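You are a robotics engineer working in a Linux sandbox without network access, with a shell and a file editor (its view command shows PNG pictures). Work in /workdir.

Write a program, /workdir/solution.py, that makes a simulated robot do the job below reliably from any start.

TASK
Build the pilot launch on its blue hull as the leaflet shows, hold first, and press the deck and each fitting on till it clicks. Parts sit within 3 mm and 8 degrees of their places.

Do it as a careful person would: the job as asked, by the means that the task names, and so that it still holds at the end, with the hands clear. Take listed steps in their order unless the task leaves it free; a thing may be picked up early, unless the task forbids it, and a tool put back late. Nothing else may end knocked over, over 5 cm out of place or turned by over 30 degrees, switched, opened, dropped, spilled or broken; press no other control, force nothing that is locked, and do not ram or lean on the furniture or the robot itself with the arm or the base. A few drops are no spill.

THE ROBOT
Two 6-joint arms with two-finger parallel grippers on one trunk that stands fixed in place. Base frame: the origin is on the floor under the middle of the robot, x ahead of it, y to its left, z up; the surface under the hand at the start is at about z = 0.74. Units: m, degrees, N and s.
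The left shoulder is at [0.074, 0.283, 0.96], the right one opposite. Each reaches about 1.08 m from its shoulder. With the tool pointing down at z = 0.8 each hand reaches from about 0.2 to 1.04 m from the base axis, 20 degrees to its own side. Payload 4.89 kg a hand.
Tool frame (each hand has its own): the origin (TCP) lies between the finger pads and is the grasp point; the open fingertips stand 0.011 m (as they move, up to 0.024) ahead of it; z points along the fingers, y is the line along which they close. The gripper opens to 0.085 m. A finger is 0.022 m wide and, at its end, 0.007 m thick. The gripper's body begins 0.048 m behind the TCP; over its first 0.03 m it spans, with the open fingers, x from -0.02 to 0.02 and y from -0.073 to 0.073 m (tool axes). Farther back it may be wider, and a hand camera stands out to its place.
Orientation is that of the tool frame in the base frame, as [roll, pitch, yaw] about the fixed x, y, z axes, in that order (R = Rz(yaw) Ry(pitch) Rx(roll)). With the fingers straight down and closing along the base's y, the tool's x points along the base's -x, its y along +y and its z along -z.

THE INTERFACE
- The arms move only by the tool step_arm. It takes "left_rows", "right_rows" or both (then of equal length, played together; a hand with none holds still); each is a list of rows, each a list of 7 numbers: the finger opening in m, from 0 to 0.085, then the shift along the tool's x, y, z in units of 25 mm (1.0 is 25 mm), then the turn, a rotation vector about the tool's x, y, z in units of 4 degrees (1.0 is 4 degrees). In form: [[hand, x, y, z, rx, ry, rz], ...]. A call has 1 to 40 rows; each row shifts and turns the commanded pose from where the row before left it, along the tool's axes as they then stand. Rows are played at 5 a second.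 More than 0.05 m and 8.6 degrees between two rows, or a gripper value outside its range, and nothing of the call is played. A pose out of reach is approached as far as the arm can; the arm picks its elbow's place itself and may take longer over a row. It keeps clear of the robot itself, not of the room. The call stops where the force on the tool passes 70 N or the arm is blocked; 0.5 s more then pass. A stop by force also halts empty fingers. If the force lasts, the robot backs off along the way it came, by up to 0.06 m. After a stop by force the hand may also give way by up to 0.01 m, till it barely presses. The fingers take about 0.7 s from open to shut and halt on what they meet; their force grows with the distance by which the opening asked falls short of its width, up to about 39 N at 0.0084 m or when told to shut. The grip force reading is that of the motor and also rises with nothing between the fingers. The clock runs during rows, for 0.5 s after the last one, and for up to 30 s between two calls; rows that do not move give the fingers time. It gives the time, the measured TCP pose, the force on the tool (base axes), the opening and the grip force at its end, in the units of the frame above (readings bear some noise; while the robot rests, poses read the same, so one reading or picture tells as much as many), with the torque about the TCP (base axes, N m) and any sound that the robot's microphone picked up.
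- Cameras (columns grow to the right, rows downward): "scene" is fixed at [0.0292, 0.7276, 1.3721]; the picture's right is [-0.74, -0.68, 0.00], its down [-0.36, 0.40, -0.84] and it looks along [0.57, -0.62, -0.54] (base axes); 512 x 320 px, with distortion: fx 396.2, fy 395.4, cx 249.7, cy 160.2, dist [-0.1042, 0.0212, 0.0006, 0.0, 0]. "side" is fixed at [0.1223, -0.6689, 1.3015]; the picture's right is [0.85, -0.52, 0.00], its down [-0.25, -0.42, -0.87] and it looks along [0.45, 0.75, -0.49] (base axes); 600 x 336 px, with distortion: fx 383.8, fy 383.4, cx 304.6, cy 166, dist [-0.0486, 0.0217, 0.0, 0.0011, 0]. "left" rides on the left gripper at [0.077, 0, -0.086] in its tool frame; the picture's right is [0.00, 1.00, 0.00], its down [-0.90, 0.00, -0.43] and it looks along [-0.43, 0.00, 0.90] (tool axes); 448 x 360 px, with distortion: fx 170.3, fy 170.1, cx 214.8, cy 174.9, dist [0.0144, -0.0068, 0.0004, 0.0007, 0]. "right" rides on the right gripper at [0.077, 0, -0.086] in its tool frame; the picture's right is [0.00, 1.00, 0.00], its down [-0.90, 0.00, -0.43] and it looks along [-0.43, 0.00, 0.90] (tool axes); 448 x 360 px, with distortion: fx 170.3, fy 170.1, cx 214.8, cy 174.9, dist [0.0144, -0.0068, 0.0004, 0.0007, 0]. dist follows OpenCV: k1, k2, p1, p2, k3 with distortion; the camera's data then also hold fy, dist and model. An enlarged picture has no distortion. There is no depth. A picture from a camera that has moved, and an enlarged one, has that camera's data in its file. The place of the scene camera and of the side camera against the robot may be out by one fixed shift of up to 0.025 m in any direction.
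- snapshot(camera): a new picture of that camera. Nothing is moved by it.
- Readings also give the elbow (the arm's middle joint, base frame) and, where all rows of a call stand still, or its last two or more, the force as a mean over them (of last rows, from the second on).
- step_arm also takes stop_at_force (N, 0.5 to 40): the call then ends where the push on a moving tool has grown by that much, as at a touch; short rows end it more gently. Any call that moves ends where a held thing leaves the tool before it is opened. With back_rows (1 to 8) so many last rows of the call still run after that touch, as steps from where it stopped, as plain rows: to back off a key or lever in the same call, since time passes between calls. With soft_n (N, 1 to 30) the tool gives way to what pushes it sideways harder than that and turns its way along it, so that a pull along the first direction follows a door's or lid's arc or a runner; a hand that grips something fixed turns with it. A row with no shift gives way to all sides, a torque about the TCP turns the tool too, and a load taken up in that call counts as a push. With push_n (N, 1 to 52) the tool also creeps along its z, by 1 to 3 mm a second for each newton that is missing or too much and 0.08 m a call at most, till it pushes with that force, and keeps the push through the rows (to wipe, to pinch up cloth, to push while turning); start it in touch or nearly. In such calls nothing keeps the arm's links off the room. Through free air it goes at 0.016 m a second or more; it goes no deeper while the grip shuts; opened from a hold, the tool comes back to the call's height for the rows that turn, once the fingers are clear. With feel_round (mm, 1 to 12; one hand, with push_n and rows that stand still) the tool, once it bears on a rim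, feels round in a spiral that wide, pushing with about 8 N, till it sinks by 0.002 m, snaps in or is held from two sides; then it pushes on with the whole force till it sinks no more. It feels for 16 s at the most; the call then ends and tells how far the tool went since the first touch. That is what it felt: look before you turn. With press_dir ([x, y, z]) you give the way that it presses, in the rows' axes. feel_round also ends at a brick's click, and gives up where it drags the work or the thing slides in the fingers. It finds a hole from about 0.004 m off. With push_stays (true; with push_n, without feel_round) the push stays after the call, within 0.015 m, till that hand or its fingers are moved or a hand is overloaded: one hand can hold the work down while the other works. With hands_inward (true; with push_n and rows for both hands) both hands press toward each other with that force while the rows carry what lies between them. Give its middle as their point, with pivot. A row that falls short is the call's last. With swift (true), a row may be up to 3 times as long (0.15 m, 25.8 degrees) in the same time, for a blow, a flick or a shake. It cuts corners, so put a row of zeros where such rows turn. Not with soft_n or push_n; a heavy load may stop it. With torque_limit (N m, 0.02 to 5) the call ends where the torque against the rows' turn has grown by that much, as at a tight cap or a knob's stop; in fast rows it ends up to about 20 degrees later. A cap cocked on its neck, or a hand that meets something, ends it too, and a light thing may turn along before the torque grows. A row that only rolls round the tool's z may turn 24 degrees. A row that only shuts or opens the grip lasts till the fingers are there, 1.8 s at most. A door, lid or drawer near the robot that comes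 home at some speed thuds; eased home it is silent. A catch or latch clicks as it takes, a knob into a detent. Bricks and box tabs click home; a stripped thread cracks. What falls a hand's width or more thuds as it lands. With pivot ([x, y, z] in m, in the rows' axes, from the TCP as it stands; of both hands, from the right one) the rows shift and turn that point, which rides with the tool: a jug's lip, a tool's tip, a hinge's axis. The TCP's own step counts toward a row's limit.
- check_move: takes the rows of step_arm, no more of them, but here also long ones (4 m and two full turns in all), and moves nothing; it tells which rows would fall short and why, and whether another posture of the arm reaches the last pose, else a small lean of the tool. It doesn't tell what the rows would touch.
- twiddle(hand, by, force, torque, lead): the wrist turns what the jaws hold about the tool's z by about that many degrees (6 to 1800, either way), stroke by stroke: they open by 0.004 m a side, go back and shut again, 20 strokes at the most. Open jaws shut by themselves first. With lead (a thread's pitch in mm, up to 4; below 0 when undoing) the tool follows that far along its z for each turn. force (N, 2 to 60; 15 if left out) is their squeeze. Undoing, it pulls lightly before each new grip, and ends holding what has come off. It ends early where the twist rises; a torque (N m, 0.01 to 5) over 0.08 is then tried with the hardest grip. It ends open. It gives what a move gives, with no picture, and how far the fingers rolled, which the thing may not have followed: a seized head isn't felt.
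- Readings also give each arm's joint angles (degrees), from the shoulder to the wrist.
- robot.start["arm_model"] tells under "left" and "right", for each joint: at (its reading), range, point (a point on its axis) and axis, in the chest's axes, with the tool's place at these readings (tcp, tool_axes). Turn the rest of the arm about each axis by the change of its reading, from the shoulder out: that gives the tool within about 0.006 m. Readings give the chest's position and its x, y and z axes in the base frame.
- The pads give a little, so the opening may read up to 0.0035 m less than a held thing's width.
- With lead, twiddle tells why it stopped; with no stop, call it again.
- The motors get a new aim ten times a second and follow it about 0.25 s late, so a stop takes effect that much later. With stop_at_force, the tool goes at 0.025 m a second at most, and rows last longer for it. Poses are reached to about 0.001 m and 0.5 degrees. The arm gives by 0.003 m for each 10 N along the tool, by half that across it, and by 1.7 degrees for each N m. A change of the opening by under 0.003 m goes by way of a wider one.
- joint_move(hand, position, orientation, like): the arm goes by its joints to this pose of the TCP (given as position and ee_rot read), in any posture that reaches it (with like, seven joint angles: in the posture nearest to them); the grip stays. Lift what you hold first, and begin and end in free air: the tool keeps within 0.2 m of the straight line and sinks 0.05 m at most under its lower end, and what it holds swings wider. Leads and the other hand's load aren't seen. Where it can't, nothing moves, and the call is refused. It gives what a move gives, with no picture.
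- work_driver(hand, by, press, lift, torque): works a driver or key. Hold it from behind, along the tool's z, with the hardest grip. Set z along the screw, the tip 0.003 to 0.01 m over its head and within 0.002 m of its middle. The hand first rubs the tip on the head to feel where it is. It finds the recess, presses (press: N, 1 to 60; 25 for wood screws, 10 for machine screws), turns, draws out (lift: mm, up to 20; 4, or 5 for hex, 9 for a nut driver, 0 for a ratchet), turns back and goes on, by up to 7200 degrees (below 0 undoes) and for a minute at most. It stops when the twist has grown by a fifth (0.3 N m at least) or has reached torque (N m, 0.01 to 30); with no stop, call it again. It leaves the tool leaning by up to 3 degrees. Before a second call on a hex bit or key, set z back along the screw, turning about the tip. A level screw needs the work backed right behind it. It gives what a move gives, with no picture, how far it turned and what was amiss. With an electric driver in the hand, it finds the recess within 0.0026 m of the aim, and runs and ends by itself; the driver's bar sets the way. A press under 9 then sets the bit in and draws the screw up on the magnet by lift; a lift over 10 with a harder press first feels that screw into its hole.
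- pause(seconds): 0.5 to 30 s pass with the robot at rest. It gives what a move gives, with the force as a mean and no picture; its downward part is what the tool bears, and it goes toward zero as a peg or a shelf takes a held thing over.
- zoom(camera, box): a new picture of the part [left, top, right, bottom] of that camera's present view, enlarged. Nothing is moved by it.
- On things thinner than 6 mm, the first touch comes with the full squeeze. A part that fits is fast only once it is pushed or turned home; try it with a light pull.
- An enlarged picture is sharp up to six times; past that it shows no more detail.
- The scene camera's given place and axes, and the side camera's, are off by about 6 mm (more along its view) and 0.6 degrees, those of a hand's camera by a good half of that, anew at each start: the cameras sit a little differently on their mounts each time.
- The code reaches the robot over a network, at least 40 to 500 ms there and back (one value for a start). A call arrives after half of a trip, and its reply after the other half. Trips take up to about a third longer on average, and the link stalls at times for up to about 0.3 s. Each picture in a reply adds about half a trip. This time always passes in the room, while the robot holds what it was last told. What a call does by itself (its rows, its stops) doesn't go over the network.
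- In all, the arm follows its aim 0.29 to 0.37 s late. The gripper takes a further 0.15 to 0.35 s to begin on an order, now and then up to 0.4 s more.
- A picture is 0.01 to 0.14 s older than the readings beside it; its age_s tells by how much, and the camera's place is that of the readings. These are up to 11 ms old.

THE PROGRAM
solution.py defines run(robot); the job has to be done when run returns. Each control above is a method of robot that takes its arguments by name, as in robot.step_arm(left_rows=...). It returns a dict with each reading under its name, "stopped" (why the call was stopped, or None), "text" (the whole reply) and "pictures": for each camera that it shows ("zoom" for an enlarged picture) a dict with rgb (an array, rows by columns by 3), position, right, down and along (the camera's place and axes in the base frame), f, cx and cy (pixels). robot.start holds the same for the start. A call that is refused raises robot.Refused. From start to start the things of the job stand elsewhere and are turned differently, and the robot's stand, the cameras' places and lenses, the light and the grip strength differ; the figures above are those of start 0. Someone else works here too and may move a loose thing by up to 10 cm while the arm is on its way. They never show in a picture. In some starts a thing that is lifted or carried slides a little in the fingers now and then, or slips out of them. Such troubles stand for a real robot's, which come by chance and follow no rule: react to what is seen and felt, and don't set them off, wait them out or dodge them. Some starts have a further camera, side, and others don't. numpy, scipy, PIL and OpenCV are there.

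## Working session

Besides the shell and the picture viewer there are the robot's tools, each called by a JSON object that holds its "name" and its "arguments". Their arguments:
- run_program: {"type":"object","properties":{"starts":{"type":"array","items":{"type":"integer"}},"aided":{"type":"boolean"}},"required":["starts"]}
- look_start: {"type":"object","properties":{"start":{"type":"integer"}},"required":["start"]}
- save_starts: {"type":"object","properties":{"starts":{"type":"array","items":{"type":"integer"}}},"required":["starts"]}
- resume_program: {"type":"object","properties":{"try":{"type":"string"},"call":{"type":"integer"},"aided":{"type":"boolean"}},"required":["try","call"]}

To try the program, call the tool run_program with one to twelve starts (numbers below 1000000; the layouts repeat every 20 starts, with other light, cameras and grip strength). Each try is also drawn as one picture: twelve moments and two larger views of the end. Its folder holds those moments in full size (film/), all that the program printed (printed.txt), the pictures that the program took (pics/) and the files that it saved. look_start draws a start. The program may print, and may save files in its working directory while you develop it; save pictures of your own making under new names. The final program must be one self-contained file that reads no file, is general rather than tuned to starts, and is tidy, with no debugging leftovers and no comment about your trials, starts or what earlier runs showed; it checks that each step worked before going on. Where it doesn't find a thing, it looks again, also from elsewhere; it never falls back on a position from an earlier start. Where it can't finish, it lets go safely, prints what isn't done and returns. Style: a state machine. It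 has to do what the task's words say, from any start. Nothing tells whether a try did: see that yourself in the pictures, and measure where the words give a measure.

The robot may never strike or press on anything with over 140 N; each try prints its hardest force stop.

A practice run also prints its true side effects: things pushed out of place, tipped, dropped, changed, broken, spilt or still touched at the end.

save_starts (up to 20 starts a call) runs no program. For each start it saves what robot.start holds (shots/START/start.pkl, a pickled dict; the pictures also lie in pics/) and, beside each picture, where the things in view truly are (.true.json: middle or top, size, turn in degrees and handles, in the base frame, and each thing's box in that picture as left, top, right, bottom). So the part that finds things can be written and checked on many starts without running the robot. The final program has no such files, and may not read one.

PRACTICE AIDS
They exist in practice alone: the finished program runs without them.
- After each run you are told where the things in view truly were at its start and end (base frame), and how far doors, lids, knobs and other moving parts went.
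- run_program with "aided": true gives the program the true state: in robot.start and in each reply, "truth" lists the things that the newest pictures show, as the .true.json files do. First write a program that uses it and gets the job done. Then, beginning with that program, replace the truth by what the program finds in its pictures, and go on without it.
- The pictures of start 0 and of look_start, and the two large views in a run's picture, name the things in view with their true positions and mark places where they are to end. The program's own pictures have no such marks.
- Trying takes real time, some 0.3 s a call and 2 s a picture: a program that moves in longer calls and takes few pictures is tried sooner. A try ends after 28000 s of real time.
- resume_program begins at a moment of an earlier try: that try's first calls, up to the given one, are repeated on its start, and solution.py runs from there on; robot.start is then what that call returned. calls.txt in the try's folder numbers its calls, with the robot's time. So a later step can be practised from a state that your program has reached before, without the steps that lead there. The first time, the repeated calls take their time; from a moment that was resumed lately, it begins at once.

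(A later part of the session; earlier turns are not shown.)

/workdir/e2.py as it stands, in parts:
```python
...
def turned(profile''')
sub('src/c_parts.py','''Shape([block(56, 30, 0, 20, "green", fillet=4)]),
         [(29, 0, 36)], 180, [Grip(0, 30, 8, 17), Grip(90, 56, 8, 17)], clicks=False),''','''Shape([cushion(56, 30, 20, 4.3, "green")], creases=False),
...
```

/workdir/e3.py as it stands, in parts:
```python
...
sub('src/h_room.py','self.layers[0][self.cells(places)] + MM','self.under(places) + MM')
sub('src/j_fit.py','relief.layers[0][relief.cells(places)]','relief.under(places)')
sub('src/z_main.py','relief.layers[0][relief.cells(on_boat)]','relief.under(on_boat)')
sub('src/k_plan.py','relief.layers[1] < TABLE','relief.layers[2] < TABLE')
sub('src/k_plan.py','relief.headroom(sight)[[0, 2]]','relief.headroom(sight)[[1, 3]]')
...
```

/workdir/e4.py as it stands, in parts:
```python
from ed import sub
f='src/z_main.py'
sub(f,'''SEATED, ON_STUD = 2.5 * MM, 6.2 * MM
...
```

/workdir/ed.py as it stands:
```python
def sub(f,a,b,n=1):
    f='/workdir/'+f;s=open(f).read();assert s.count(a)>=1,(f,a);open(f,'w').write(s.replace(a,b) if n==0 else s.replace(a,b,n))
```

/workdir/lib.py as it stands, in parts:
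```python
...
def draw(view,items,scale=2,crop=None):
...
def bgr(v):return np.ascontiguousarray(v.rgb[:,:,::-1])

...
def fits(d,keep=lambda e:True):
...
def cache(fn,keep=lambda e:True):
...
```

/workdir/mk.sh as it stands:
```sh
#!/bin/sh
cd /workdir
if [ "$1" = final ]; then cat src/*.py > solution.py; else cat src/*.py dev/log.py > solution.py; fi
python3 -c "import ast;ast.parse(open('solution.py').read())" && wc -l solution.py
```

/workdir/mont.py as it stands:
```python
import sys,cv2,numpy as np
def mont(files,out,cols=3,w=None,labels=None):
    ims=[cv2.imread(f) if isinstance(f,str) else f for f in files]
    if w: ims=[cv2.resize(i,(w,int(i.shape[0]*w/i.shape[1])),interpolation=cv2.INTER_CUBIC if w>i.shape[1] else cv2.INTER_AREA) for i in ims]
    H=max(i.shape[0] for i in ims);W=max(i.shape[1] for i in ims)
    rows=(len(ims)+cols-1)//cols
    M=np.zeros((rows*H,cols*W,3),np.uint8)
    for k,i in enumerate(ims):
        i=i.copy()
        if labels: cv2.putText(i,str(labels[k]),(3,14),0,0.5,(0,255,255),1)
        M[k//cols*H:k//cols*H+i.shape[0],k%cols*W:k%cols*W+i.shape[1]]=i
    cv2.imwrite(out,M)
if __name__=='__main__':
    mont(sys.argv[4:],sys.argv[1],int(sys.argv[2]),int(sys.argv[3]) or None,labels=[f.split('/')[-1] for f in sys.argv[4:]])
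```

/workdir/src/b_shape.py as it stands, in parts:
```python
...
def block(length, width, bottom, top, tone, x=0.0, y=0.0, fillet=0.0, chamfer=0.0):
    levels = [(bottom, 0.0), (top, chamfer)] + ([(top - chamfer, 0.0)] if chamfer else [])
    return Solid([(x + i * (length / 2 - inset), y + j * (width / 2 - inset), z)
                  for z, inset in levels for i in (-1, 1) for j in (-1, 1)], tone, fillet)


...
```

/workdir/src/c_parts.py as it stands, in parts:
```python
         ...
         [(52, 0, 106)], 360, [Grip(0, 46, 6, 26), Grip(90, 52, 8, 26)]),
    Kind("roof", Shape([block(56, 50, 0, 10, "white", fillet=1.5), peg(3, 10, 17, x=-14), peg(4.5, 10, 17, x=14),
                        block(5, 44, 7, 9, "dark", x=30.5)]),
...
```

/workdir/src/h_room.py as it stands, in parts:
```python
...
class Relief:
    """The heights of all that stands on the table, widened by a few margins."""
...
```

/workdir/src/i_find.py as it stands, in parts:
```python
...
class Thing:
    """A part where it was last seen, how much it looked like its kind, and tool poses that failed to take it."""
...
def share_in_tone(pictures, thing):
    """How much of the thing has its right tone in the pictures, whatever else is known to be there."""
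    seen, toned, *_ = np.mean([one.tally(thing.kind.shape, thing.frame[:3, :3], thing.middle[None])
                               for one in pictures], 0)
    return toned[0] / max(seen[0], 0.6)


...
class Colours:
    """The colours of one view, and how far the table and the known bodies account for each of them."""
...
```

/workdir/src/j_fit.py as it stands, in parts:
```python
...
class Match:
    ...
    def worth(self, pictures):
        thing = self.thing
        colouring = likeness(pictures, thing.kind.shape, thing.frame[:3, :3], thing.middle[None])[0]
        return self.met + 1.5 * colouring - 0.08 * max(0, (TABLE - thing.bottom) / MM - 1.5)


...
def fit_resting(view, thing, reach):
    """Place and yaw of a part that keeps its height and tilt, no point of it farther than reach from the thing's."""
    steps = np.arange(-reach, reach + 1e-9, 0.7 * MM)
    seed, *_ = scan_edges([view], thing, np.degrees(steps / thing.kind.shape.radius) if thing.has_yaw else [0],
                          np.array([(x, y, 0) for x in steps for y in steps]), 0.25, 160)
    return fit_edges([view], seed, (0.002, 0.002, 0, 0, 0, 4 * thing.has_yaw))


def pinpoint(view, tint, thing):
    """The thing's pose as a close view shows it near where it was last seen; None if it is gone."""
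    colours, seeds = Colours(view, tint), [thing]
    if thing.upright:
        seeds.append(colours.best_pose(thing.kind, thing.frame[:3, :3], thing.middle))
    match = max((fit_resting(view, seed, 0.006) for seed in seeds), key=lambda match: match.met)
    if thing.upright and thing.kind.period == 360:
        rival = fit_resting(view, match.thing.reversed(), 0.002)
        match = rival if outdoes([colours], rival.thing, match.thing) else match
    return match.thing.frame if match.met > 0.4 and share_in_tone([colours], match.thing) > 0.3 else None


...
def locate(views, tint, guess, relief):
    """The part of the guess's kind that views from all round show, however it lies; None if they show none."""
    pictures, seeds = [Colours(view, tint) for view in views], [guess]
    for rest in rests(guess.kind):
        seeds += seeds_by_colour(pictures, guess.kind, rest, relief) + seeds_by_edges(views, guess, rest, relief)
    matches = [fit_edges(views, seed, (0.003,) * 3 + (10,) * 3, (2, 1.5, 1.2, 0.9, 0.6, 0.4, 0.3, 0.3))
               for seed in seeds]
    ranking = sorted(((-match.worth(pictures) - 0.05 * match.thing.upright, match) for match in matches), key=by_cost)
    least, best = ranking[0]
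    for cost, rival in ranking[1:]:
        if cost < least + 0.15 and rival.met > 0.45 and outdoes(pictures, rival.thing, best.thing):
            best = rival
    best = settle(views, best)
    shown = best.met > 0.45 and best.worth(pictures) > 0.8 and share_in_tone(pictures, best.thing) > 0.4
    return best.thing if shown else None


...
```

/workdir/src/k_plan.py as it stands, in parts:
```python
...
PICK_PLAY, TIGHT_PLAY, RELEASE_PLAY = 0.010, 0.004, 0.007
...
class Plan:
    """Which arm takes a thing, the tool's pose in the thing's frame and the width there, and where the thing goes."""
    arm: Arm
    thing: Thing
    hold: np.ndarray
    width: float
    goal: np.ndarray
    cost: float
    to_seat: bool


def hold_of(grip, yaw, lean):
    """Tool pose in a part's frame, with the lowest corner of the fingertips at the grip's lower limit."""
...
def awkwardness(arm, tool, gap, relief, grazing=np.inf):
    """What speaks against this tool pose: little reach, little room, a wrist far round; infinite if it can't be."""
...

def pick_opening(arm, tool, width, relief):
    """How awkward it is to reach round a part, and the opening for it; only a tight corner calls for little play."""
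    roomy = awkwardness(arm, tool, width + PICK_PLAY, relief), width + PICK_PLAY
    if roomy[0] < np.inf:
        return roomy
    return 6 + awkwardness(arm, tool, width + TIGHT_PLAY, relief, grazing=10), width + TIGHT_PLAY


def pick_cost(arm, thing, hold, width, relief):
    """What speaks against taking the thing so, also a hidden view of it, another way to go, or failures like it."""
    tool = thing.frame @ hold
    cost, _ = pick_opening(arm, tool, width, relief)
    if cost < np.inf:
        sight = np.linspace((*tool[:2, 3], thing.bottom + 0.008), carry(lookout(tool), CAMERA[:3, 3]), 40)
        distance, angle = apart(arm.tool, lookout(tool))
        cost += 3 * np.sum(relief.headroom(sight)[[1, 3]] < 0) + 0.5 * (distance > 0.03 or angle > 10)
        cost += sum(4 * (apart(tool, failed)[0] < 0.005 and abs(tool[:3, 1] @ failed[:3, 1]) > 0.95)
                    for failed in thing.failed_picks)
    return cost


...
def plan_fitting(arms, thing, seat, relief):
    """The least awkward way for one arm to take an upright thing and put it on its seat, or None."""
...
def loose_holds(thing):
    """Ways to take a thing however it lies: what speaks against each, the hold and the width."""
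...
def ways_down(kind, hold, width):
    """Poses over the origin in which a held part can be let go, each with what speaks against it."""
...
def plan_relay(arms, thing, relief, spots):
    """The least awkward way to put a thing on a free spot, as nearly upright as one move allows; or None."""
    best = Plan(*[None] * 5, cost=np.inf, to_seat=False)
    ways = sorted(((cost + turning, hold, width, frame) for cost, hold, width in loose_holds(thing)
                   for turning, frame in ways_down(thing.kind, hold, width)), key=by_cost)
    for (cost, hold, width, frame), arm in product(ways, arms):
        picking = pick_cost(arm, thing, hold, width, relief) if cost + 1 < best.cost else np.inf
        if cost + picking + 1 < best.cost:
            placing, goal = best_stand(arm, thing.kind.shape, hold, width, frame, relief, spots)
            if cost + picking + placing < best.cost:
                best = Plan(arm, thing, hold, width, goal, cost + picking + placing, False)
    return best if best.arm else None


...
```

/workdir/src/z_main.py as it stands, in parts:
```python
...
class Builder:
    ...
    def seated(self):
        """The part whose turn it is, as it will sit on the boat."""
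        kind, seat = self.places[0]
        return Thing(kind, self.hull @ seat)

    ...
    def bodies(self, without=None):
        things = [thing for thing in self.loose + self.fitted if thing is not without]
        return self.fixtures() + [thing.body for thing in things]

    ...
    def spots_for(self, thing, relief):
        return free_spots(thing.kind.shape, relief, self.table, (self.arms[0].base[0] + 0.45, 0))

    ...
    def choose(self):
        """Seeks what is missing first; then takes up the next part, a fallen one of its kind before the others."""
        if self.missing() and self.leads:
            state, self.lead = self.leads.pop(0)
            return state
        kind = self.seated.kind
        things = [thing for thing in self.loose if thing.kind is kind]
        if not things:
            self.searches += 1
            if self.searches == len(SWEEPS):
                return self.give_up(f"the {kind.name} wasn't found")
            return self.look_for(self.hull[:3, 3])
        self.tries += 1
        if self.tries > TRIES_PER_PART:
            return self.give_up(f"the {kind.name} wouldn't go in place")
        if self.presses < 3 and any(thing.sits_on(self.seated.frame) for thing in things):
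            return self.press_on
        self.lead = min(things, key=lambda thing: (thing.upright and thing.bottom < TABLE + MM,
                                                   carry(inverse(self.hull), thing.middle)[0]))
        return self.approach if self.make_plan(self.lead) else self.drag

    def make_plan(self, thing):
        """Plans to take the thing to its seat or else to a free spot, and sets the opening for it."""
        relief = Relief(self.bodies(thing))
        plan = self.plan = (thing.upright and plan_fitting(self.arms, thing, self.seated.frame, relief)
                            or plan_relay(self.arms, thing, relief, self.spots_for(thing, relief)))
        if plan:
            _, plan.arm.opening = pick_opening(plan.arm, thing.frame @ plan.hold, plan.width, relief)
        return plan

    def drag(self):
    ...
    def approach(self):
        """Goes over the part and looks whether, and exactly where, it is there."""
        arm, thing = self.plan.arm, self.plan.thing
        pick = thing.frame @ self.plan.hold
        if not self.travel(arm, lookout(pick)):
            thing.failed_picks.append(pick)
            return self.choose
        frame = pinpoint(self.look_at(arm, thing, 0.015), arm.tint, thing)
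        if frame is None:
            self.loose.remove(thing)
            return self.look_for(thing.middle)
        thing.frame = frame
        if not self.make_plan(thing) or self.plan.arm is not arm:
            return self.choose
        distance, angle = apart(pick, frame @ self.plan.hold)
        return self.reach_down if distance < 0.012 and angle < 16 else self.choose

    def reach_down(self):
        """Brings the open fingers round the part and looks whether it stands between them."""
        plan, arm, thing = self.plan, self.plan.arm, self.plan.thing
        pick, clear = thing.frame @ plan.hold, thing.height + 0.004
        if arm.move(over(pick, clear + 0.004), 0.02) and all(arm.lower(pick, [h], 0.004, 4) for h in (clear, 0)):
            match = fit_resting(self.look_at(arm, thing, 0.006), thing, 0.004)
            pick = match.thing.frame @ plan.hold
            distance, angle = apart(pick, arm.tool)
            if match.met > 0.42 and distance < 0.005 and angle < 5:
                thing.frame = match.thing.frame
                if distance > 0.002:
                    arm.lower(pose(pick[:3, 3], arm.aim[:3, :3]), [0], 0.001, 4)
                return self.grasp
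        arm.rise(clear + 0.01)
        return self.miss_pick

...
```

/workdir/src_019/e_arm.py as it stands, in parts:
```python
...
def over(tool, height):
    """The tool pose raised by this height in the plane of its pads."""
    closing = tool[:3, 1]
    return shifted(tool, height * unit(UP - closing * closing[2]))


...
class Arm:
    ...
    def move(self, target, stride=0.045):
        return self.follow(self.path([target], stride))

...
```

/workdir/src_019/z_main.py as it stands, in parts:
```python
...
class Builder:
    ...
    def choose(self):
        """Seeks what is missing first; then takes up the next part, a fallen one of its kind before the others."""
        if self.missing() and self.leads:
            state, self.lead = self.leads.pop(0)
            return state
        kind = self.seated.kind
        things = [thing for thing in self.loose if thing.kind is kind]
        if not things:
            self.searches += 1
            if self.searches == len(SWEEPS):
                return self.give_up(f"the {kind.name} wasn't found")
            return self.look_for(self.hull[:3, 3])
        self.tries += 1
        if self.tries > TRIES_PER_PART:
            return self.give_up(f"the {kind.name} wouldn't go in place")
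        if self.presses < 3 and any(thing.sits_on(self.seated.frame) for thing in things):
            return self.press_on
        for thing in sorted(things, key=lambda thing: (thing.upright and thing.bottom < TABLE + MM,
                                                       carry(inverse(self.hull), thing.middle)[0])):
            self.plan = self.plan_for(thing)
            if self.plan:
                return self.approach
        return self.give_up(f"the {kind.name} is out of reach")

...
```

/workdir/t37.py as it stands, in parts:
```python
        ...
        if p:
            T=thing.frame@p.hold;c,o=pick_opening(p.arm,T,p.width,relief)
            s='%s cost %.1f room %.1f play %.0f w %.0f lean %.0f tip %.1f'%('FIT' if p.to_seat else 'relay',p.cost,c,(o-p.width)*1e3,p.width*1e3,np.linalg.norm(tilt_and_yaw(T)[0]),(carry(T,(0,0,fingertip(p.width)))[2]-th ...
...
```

View /workdir/pics/m.png

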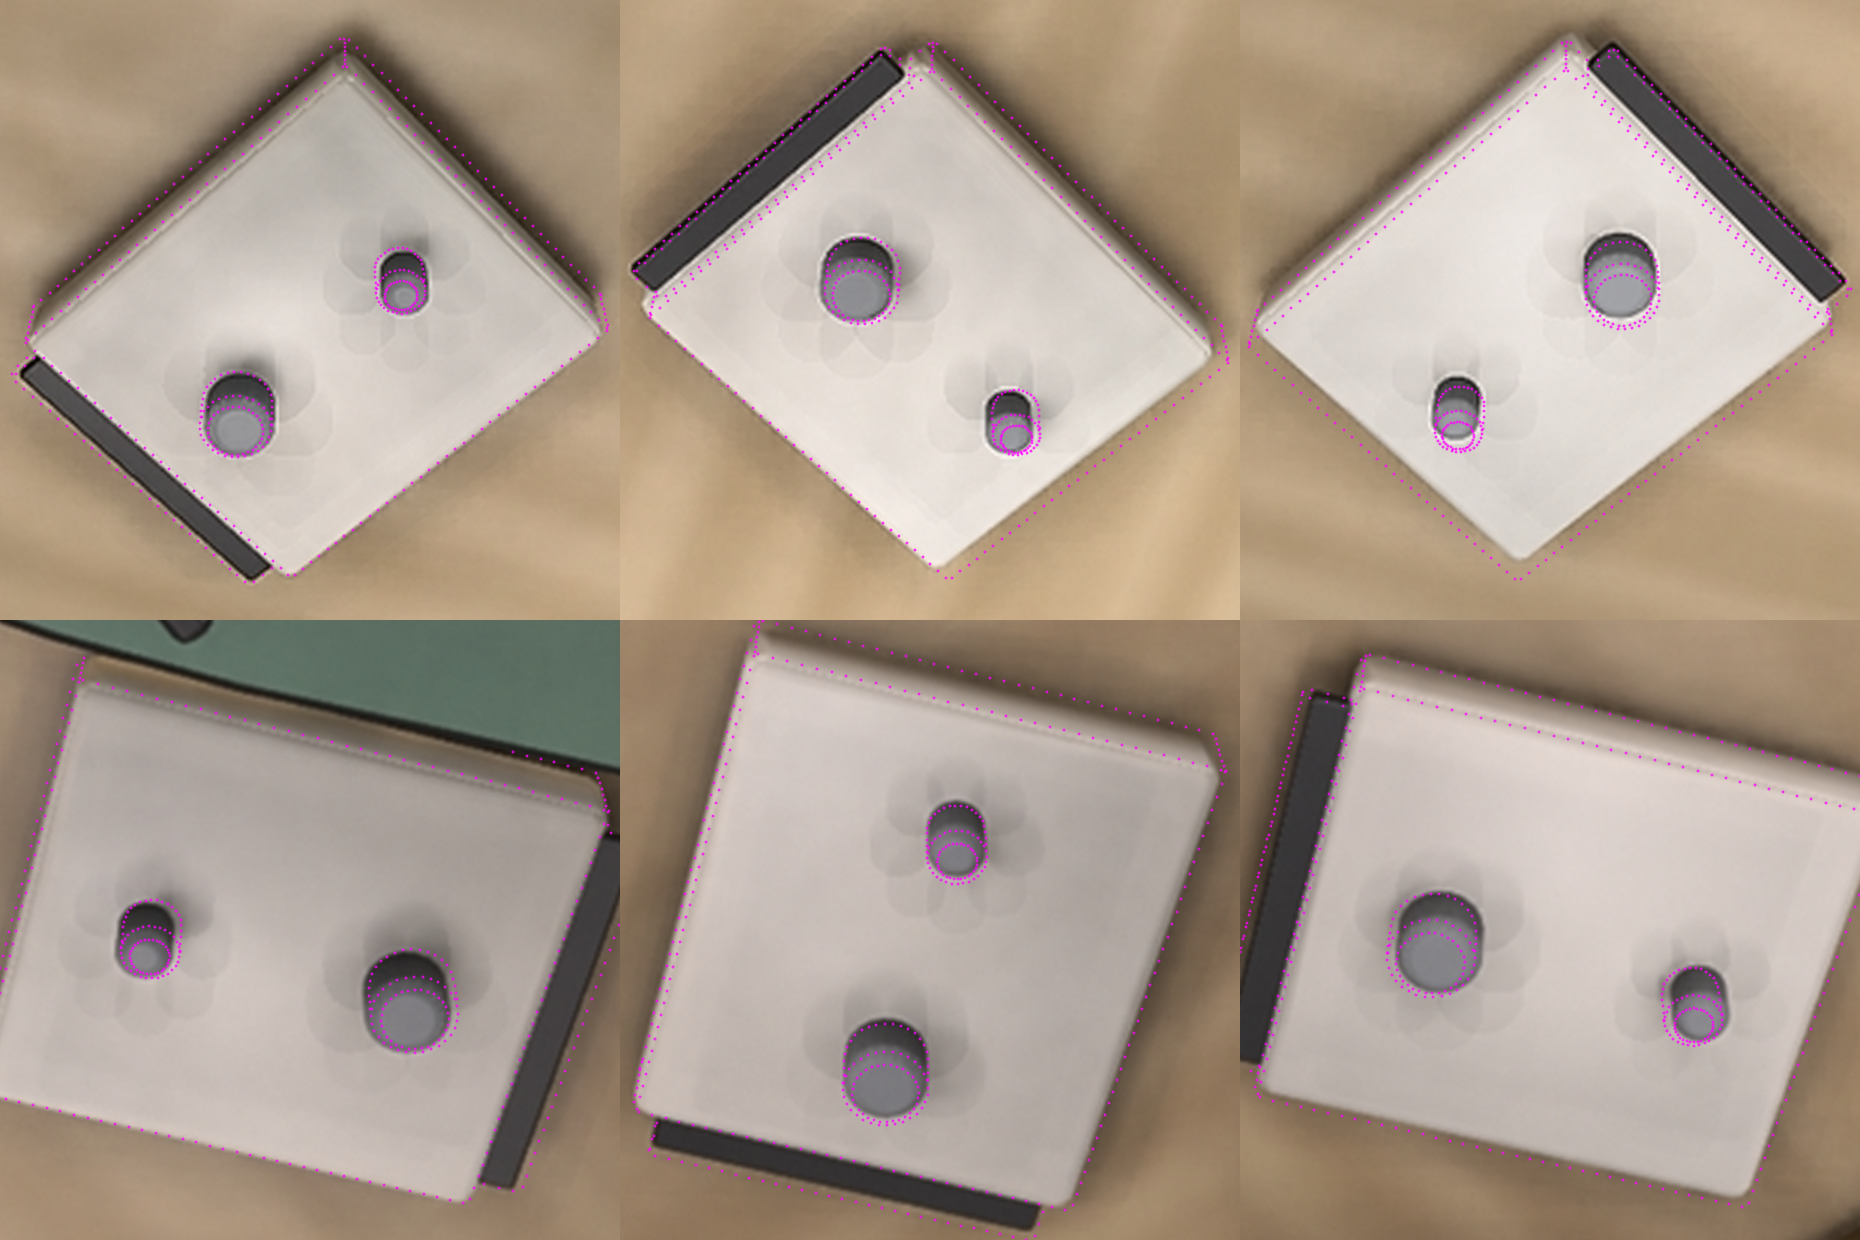

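```bash
cd /workdir; cat > e5.py <<'E'
from ed import sub
sub('src/c_parts.py','block(56, 50, 0, 10, "white", fillet=1.5)','block(56, 50, 0, 10, "white", fillet=3)')
sub('src/j_fit.py','''    shown = best.met > 0.45 and best.worth(pictures) > 0.8 and share_in_tone(pictures, best.thing) > 0.4
''','''    shown = best.worth(pictures) > 0.8 + 3 * max(0, 0.45 - best.met) and share_in_tone(pictures, best.thing) > 0.4
''')
E
python3 e5.py; export OMP_NUM_THREADS=1 OPENBLAS_NUM_THREADS=1; (python3 t37.py runs/019_start2 runs/019_start9 > o0.txt 2>&1 &) ; python3 t37.py runs/019_start13 runs/019_start5 runs/018_start2[1-9] runs/018_start3* > o1.txt 2>&1; sleep 45; cat o0.txt o1.txt
```

```text
019_start2 354 servo [-72.  19.  49.] [ 0.  0. -1.] DRAG [ -0. -16.  -0.] lean 0 2s
019_start2 376 deck [ -70. -104.   30.] [0.  0.3 1. ] relay cost 2.4 room 0.0 play 10 w 40 lean 10 tip 31.0 0s
019_start2 460 bollard [-244. -108.    7.] [ 1.  -0.   0.1] relay cost 6.5 room 0.6 play 10 w 16 lean 18 tip 5.4 0s
019_start2 527 bollard [-162.  -77.    7.] [ 1.  -0.   0.1] relay cost 10.4 room 4.1 play 10 w 16 lean 25 tip 6.6 0s
019_start2 599 bollard [92. -5. 91.] [0. 0. 1.] FIT cost 3.6 room 0.9 play 10 w 16 lean 10 tip 5.9 0s
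019_start2 642 bollard [  43. -131.    7.] [ 1.  -0.   0.1] DRAG [-8. 14.  0.] lean 0 2s
019_start2 664 winch [176. -85.   9.] [-1.  -0.  -0.1] relay cost 8.9 room 0.6 play 10 w 30 lean 25 tip 11.7 0s
019_start2 737 towing post [-75.  21.  93.] [0. 0. 1.] FIT cost 22.0 room 16.2 play 4 w 20 lean 20 tip 6.8 0s
019_start2 854 cabin [41.  0. 98.] [0. 0. 1.] FIT cost 0.9 room 0.2 play 10 w 54 lean 0 tip 8.0 0s
019_start2 886 smoke stack [ 92. -84.  21.] [0.4 0.  0.9] relay cost 3.8 room 2.4 play 10 w 26 lean 10 tip 15.7 1s
019_start2 955 vent [223.  91.   8.] [ 1.  -0.   0.2] relay cost 6.6 room 0.9 play 10 w 18 lean 10 tip 5.5 0s
019_start2 1064 wheelhouse [ 215. -249.   17.] [ 0.  0. -1.] relay cost 25.2 room 0.7 play 10 w 46 lean 25 tip 9.7 0s
019_start2 1089 wheelhouse [ -50. -167.   26.] [1. 0. 0.] relay cost 4.9 room 0.2 play 10 w 46 lean 25 tip 18.9 0s
019_start2 1104 wheelhouse [ -50. -167.   25.] [ 1. -0.  0.] relay cost 4.9 room 0.2 play 10 w 46 lean 25 tip 18.9 0s
019_start2 1119 wheelhouse [ -50. -167.   25.] [1. 0. 0.] relay cost 4.9 room 0.2 play 10 w 46 lean 25 tip 18.9 0s
019_start9 235 battery [-9. -4. 51.] [-0.  0.  1.] FIT cost 3.5 room 0.7 play 10 w 30 lean 0 tip 8.0 0s
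019_start9 257 battery [-9. -4. 51.] [-0. -0.  1.] FIT cost 3.5 room 0.7 play 10 w 30 lean 0 tip 8.0 0s
019_start9 320 motor [-34.  -1.  46.] [-0.  0.  1.] FIT cost 3.6 room 2.2 play 10 w 24 lean 0 tip 8.0 0s
019_start9 351 servo [-105.  -46.   87.] [-0.3  0.   1. ] relay cost 1.1 room 0.1 play 10 w 14 lean 0 tip 10.4 0s
019_start9 428 deck [-14. -32.  91.] [0. 0. 1.] FIT cost 0.5 room 0.0 play 10 w 40 lean 0 tip 13.0 0s
019_start9 511 bollard [-160.  -44.   80.] [0. 0. 1.] FIT cost 3.3 room 0.8 play 10 w 16 lean 0 tip 4.0 0s
019_start9 554 bollard [-148.   34.   81.] [0. 0. 1.] FIT cost 3.2 room 0.7 play 10 w 16 lean 0 tip 4.0 0s
019_start9 585 bollard [-202.   61.   10.] [ 0.  0. -1.] relay cost 27.9 room 0.8 play 10 w 13 lean 25 tip 6.6 0s
019_start9 608 bollard [-175.  -97.    7.] [1.  0.  0.1] relay cost 5.7 room 0.1 play 10 w 16 lean 18 tip 5.4 0s
019_start9 671 bollard [118.  -0.  77.] [1.  0.  0.1] relay cost 11.1 room 2.5 play 10 w 16 lean 40 tip 9.1 0s
019_start9 693 winch [166.   2.  85.] [0.4 0.  0.9] relay cost 1.4 room 0.3 play 10 w 30 lean 0 tip 8.7 0s
019_start9 762 towing post [-124.   26.   80.] [ 1. -0. -0.] relay cost 24.1 room 2.5 play 10 w 26 lean 1 tip 7.2 1s
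019_start9 785 towing post [ -13. -181.   10.] [ 1.  0. -0.] relay cost 6.1 room 0.4 play 10 w 20 lean 25 tip 6.6 0s
019_start9 853 life raft [ -86. -113.    8.] [-1.   0.   0.1] relay cost 23.6 room 1.5 play 10 w 26 lean 6 tip 4.8 0s
019_start9 878 life raft [ -13. -187.    8.] [-1.   0.   0.1] relay cost 5.0 room 0.4 play 10 w 32 lean 18 tip 5.6 0s
019_start9 957 cabin [ 34.  -1. 100.] [ 0. -0.  1.] FIT cost 0.9 room 0.2 play 10 w 54 lean 0 tip 8.0 0s
019_start9 1003 smoke stack [-40.  -0. 118.] [ 0. -0.  1.] FIT cost 0.5 room 0.0 play 10 w 26 lean 0 tip 8.0 0s
019_start9 1037 vent [-11.   2. 107.] [ 0.5  0.  -0.8] relay cost 31.2 room 2.2 play 10 w 13 lean 10 tip 13.6 1s
019_start9 1070 wheelhouse [104. -26. 105.] [-1.  -0.  -0.1] relay cost 5.9 room 0.2 play 10 w 46 lean 25 tip 19.8 0s
019_start9 1138 roof [ 54.  -1. 142.] [0. 0. 1.] FIT cost 4.9 room 2.2 play 10 w 50 lean 0 tip 2.0 0s
019_start9 1170 radar dome [179. 133.  11.] [ 1. -0. -0.] relay cost 22.7 room 0.8 play 10 w 18 lean 0 tip 3.0 0s
019_start9 1197 radar dome [  -5. -191.   11.] [ 1.  0. -0.] relay cost 7.9 room 1.1 play 10 w 22 lean 25 tip 6.6 0s
019_start9 1299 mast [ -1. 130.   5.] [ 1.   0.  -0.1] relay cost 23.2 room 1.0 play 10 w 15 lean 10 tip 6.1 0s
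019_start9 1323 mast [  -6. -188.    6.] [ 1.  -0.  -0.1] relay cost 10.0 room 1.4 play 10 w 15 lean 25 tip 6.6 0s
019_start13 138 trim weight [-46. -12.  50.] [ 0. -0.  1.] FIT cost 10.1 room 4.1 play 10 w 34 lean 10 tip 9.4 0s
019_start13 190 battery [30. -1. 45.] [ 0.  -0.1 -1. ] relay cost 60.5 room 10.3 play 4 w 30 lean 8 tip 13.8 1s
019_start13 312 servo [-77.  -1.  50.] [-0. -0.  1.] FIT cost 2.3 room 0.9 play 10 w 14 lean 0 tip 8.5 0s
019_start13 341 deck [ -16. -104.   31.] [0.  0.3 1. ] relay cost 2.4 room 0.0 play 10 w 40 lean 10 tip 31.0 0s
019_start13 406 bollard [-147.  -34.   82.] [0. 0. 1.] FIT cost 3.2 room 0.7 play 10 w 16 lean 0 tip 4.0 0s
019_start13 438 bollard [-152.   16.   77.] [ 1.  -0.   0.1] relay cost 13.7 room 8.0 play 4 w 16 lean 18 tip 5.4 0s
019_start13 463 bollard [ -54. -178.    7.] [ 1.  -0.   0.1] relay cost 5.5 room 0.0 play 10 w 16 lean 18 tip 5.4 0s
019_start13 550 bollard [138.   4.  77.] [1.  0.  0.1] relay cost 23.9 room 0.3 play 10 w 20 lean 6 tip 9.5 0s
019_start13 656 towing post [ 74. -94.  13.] [ 0.  0. -1.] relay cost 27.4 room 1.1 play 10 w 20 lean 25 tip 6.6 1s
019_start13 682 towing post [ -48. -181.   10.] [ 1.  0. -0.] relay cost 6.1 room 0.5 play 10 w 20 lean 25 tip 6.6 0s
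019_start13 755 life raft [ -25. -133.   16.] [0. 1. 0.] relay cost 5.2 room 0.5 play 10 w 18 lean 25 tip 8.8 0s
019_start13 825 cabin [ 217. -167.   16.] [ 0.  0. -1.] relay cost 24.9 room 0.2 play 10 w 54 lean 25 tip 9.2 0s
019_start13 838 vent [ 263. -233.    8.] [ 1.  -0.   0.2] relay cost 6.3 room 1.1 play 10 w 18 lean 18 tip 5.7 0s
019_start13 862 cabin [ -65. -189.   44.] [-1. -0.  0.] relay cost 5.7 room 1.0 play 10 w 54 lean 25 tip 37.0 0s
019_start13 931 smoke stack [26. 81. 18.] [ 0.9 -0.  -0.4] relay cost 28.4 room 2.0 play 10 w 26 lean 0 tip 14.2 1s
019_start13 959 smoke stack [ -53. -185.   13.] [1. 0. 0.] relay cost 6.4 room 0.7 play 10 w 26 lean 18 tip 5.4 0s
019_start13 1054 vent [-13.  17.  88.] [ 1.  -0.   0.2] DRAG [ 0. 16.  0.] lean 15 2s
019_start13 1076 wheelhouse [ 52.  -0. 124.] [ 0. -0.  1.] FIT cost 1.0 room 0.3 play 10 w 46 lean 0 tip 6.0 0s
019_start13 1153 roof [  40. -254.    8.] [-0.  0. -1.] relay cost 25.6 room 0.3 play 10 w 61 lean 25 tip 6.6 0s
019_start13 1178 roof [ -52. -185.   24.] [-0.  1.  0.] relay cost 7.1 room 0.5 play 10 w 61 lean 25 tip 17.8 0s
019_start13 1413 mast [  91. -128.    6.] [ 1.  -0.  -0.1] relay cost 9.2 room 0.5 play 10 w 15 lean 25 tip 6.6 0s
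019_start5 103 trim weight [-5. 98.  6.] [-1. -0.  0.] relay cost 26.8 room 4.0 play 10 w 16 lean 0 tip 11.8 0s
019_start5 125 battery [-29.   5.  51.] [-0. -0.  1.] FIT cost 2.8 room 0.7 play 10 w 56 lean 0 tip 8.0 0s
019_start5 176 motor [-42.  -7.  52.] [ 0. -0.  1.] FIT cost 11.8 room 10.3 play 4 w 24 lean 0 tip 8.0 0s
019_start5 248 servo [-78.  -0.  49.] [-0.  0.  1.] FIT cost 2.6 room 1.1 play 10 w 14 lean 0 tip 8.5 0s
019_start5 367 deck [ -79. -226.    7.] [-0.2  0.  -1. ] DRAG [-8. 14.  0.] lean 0 1s
018_start21 497 wheelhouse [ 52.  -1. 123.] [0. 0. 1.] FIT cost 1.2 room 0.2 play 10 w 46 lean 0 tip 6.0 0s
018_start23 503 wheelhouse [ 51.  -0. 123.] [0. 0. 1.] FIT cost 1.2 room 0.5 play 10 w 46 lean 0 tip 6.0 0s
018_start26 183 trim weight [96. -8. 54.] [-1.   0.   0.2] DRAG none 2s
018_start28 264 bollard [-195.  -44.    7.] [1.  0.  0.1] relay cost 8.0 room 2.1 play 10 w 16 lean 18 tip 5.4 0s
018_start30 424 wheelhouse [ 52.  -1. 122.] [-0.  0.  1.] FIT cost 1.2 room 0.2 play 10 w 46 lean 0 tip 6.0 0s
018_start32 458 wheelhouse [ 51.   0. 122.] [-0. -0.  1.] FIT cost 1.3 room 0.2 play 10 w 46 lean 0 tip 6.0 0s
```

```bash
cd /workdir; cat > e6.py <<'E'
from ed import sub
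f='src/k_plan.py'
sub(f,'''def pick_opening(arm, tool, width, relief):
    """How awkward it is to reach round a part, and the opening for it; only a tight corner calls for little play."""
    roomy = awkwardness(arm, tool, width + PICK_PLAY, relief), width + PICK_PLAY
    if roomy[0] < np.inf:
        return roomy
    return 6 + awkwardness(arm, tool, width + TIGHT_PLAY, relief, grazing=10), width + TIGHT_PLAY


def pick_cost(arm, thing, hold, width, relief):
''','''def pick_cost(arm, thing, hold, width, relief, play=PICK_PLAY):
''')
sub(f,'''    cost, _ = pick_opening(arm, tool, width, relief)
''','''    cost = awkwardness(arm, tool, width + play, relief, grazing=10 if play == TIGHT_PLAY else np.inf)
''')
sub(f,'''    to_seat: bool

''','''    to_seat: bool
    play: float = PICK_PLAY

''')
sub(f,'''    ways = sorted(((cost + turning, hold, width, frame) for cost, hold, width in loose_holds(thing)
                   for turning, frame in ways_down(thing.kind, hold, width)), key=by_cost)
    for (cost, hold, width, frame), arm in product(ways, arms):
        picking = pick_cost(arm, thing, hold, width, relief) if cost + 1 < best.cost else np.inf
''','''    ways = sorted(((cost + turning + tightness, hold, width, play, frame) for cost, hold, width in loose_holds(thing)
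                   for turning, frame in ways_down(thing.kind, hold, width)
                   for tightness, play in ((0, PICK_PLAY), (6, TIGHT_PLAY))), key=by_cost)
    for (cost, hold, width, play, frame), arm in product(ways, arms):
        picking = pick_cost(arm, thing, hold, width, relief, play) if cost + 1 < best.cost else np.inf
''')
sub(f,'cost + picking + placing, False)','cost + picking + placing, False, play)')
f='src/z_main.py'
sub(f,'''        return self.approach if self.make_plan(self.lead) else self.drag

    def make_plan(self, thing):
        """Plans to take the thing to its seat or else to a free spot, and sets the opening for it."""
        relief = Relief(self.bodies(thing))
        plan = self.plan = (thing.upright and plan_fitting(self.arms, thing, self.seated.frame, relief)
                            or plan_relay(self.arms, thing, relief, self.spots_for(thing, relief)))
        if plan:
            _, plan.arm.opening = pick_opening(plan.arm, thing.frame @ plan.hold, plan.width, relief)
        return plan
''','''        self.plan = self.plan_for(self.lead)
        return self.approach if self.plan else self.drag

    def plan_for(self, thing):
        relief = Relief(self.bodies(thing))
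        return (thing.upright and plan_fitting(self.arms, thing, self.seated.frame, relief)
                or plan_relay(self.arms, thing, relief, self.spots_for(thing, relief)))
''')
sub(f,'''        pick = thing.frame @ self.plan.hold
''','''        pick = thing.frame @ self.plan.hold
        arm.opening = self.plan.width + self.plan.play
''')
sub(f,'''        if not self.make_plan(thing) or self.plan.arm is not arm:
''','''        self.plan = self.plan_for(thing)
        if not self.plan or self.plan.arm is not arm:
''')
sub(f,'''        if arm.move(over(pick, clear + 0.004), 0.02)''','''        arm.opening = plan.width + plan.play
        if arm.move(over(pick, clear + 0.004), 0.02)''')
sub('t37.py','c,o=pick_opening(p.arm,T,p.width,relief)','c,o=0,p.width+p.play')
E
python3 e6.py; cat > t39.py <<'E'
from lib import *
ims=[]
for e in cache('pinpoint',lambda e:not e['out'] or e['out'][0][2,2]<.99):
    t=Thing(e['k'],e['frame']);C=Colours(e['view'],e['tint']);m=fit_resting(e['view'],t,.006)
    print(e['run'],e['n'],e['kind'],bool(e['out']),'met %.2f tone %.2f'%(m.met,share_in_tone([C],m.thing)),t.frame[2,:3].round(1))
    if not e['out']:ims.append(draw(e['view'],[m.thing.body],1))
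mont(ims,'pics/m.png',4)
E
python3 t39.py | awk '/False/ || $(NF-5)<0.6'
```

```text
018_start21 205 servo False met 0.02 tone 0.04 [0. 0. 1.]
018_start23 147 motor False met 0.02 tone 0.22 [0. 0. 1.]
018_start28 89 trim weight False met 0.03 tone 0.00 [ 0. -0.  1.]
018_start29 169 servo False met 0.02 tone 0.03 [-0.  0.  1.]
019_start13 1400 mast False met 0.08 tone 0.07 [0. 0. 1.]
019_start2 1091 wheelhouse False met 0.89 tone 0.29 [1. 0. 0.]
019_start2 1106 wheelhouse False met 0.89 tone 0.29 [ 1. -0.  0.]
```

View /workdir/pics/m.png

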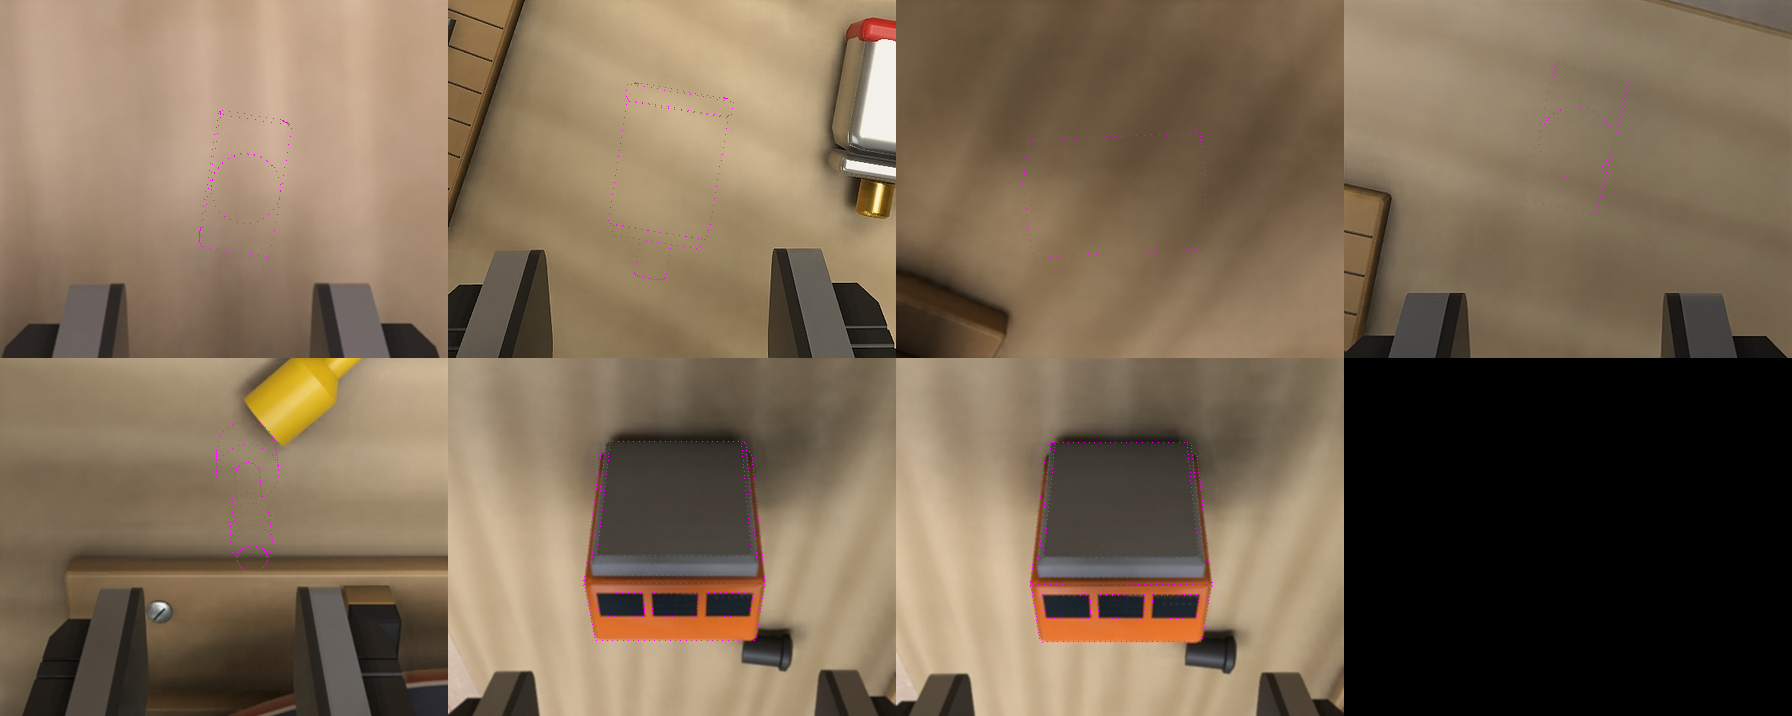

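```bash
cd /workdir; cat > e7.py <<'E'
from ed import sub
sub('src/j_fit.py','''    return match.thing.frame if match.met > 0.4 and share_in_tone([colours], match.thing) > 0.3 else None
''','''    shown = match.met > 0.4 and share_in_tone([colours], match.thing) > min(0.3, 1 - match.met)
    return match.thing.frame if shown else None
''')
E
python3 e7.py; ls runs/019_start13/film; cat > t40.py <<'E'
from lib import *
E=fits('runs/019_start13',lambda e:e['fn']=='sweep' and 1245<e['views'][0]['n']<1396)
ims=[cv2.resize(bgr(v),None,fx=.55,fy=.55,interpolation=cv2.INTER_AREA) for e in E for v in e['views']];print([e['frame'][:2,3] for e in E]);mont(ims,'pics/m.png',8,246)
E
python3 t40.py
```

```text
00_0s.png
01_81s.png
02_150s.png
03_356s.png
04_579s.png
05_1031s.png
06_1285s.png
07_1765s.png
08_2184s.png
09_2993s.png
10_3498s.png
11_4039s.png
[array([ 0.7602, -0.119 ]), array([ 0.8999, -0.1747]), array([ 0.6099, -0.1747]), array([0.8999, 0.0653]), array([0.6099, 0.0653]), array([ 0.8999, -0.4147]), array([ 0.6099, -0.4147]), array([0.8999, 0.3053]), array([0.6099, 0.3053])]
```

View /workdir/pics/m.png

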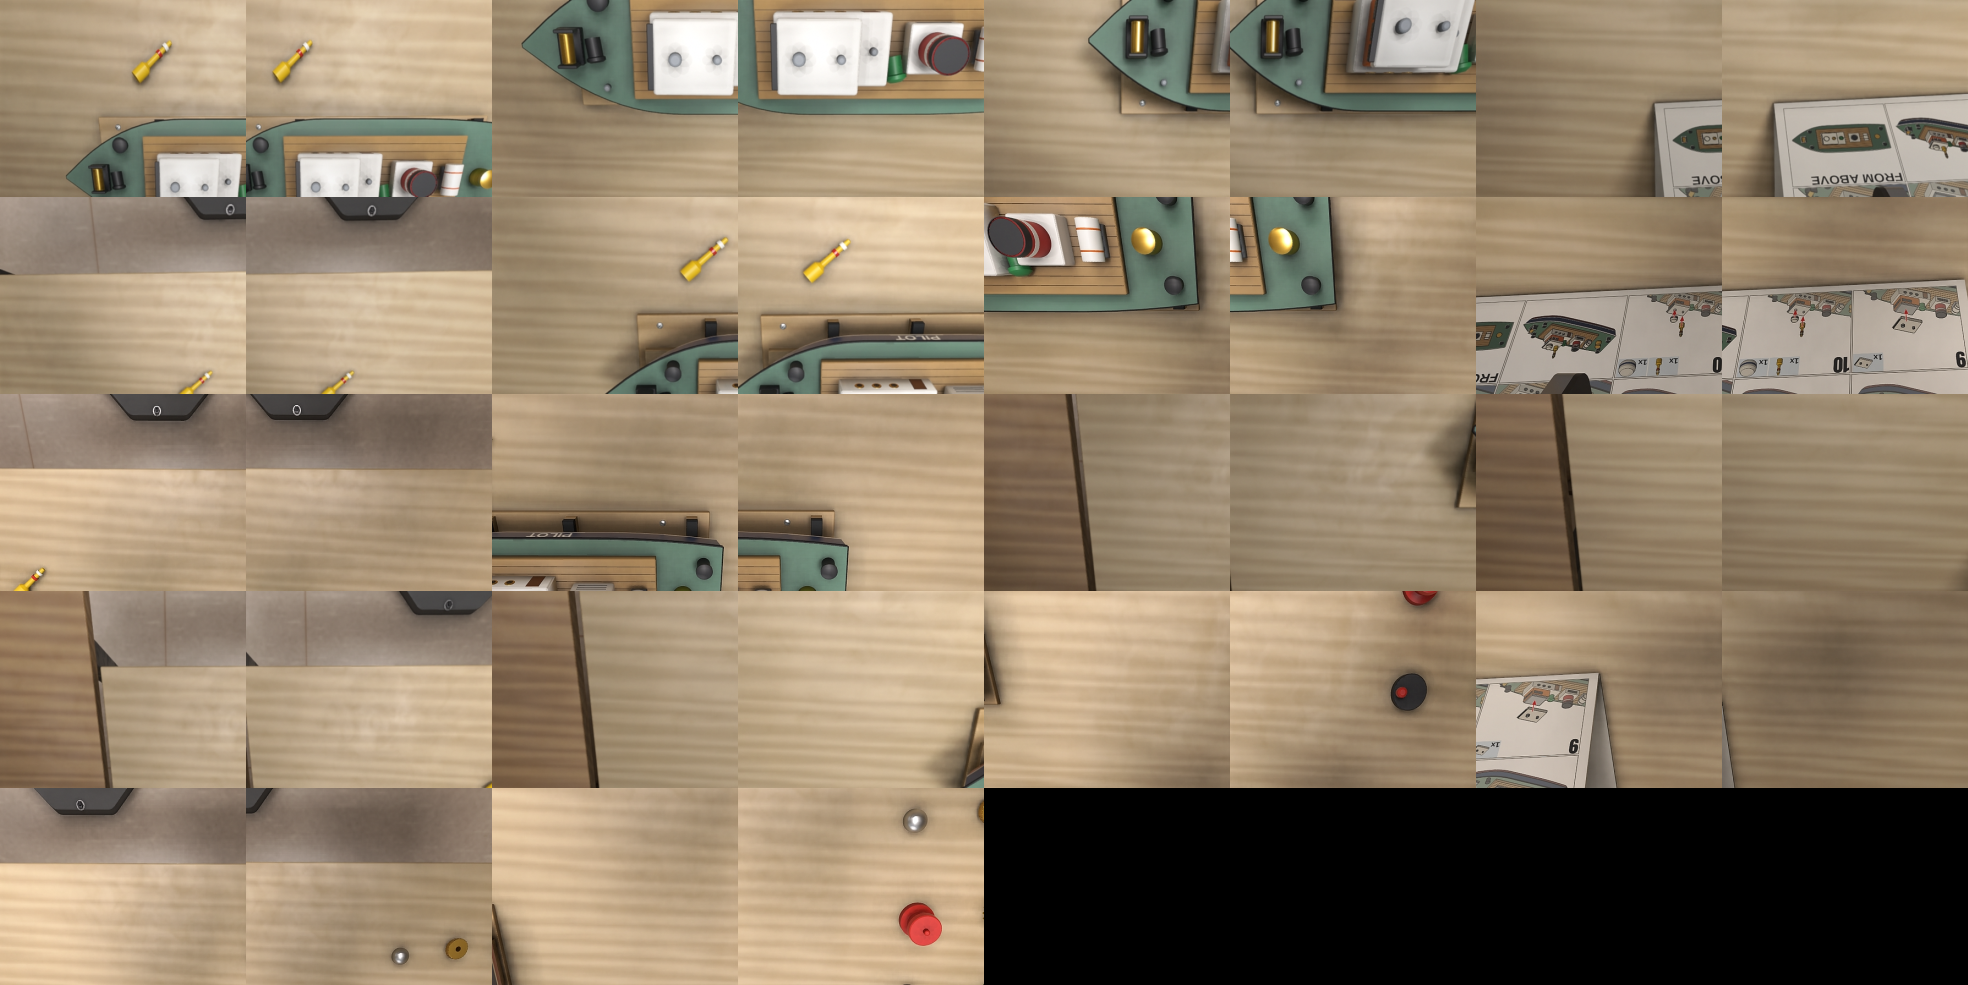

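```bash
cd /workdir; awk 'length>120' src/*.py; python3 -m pyflakes <(cat src/*.py) 2>&1 | head; ./mk.sh && cat dev/drop.py >> solution.py
```

```text
python3.13: No module named pyflakes
2145 solution.py
```

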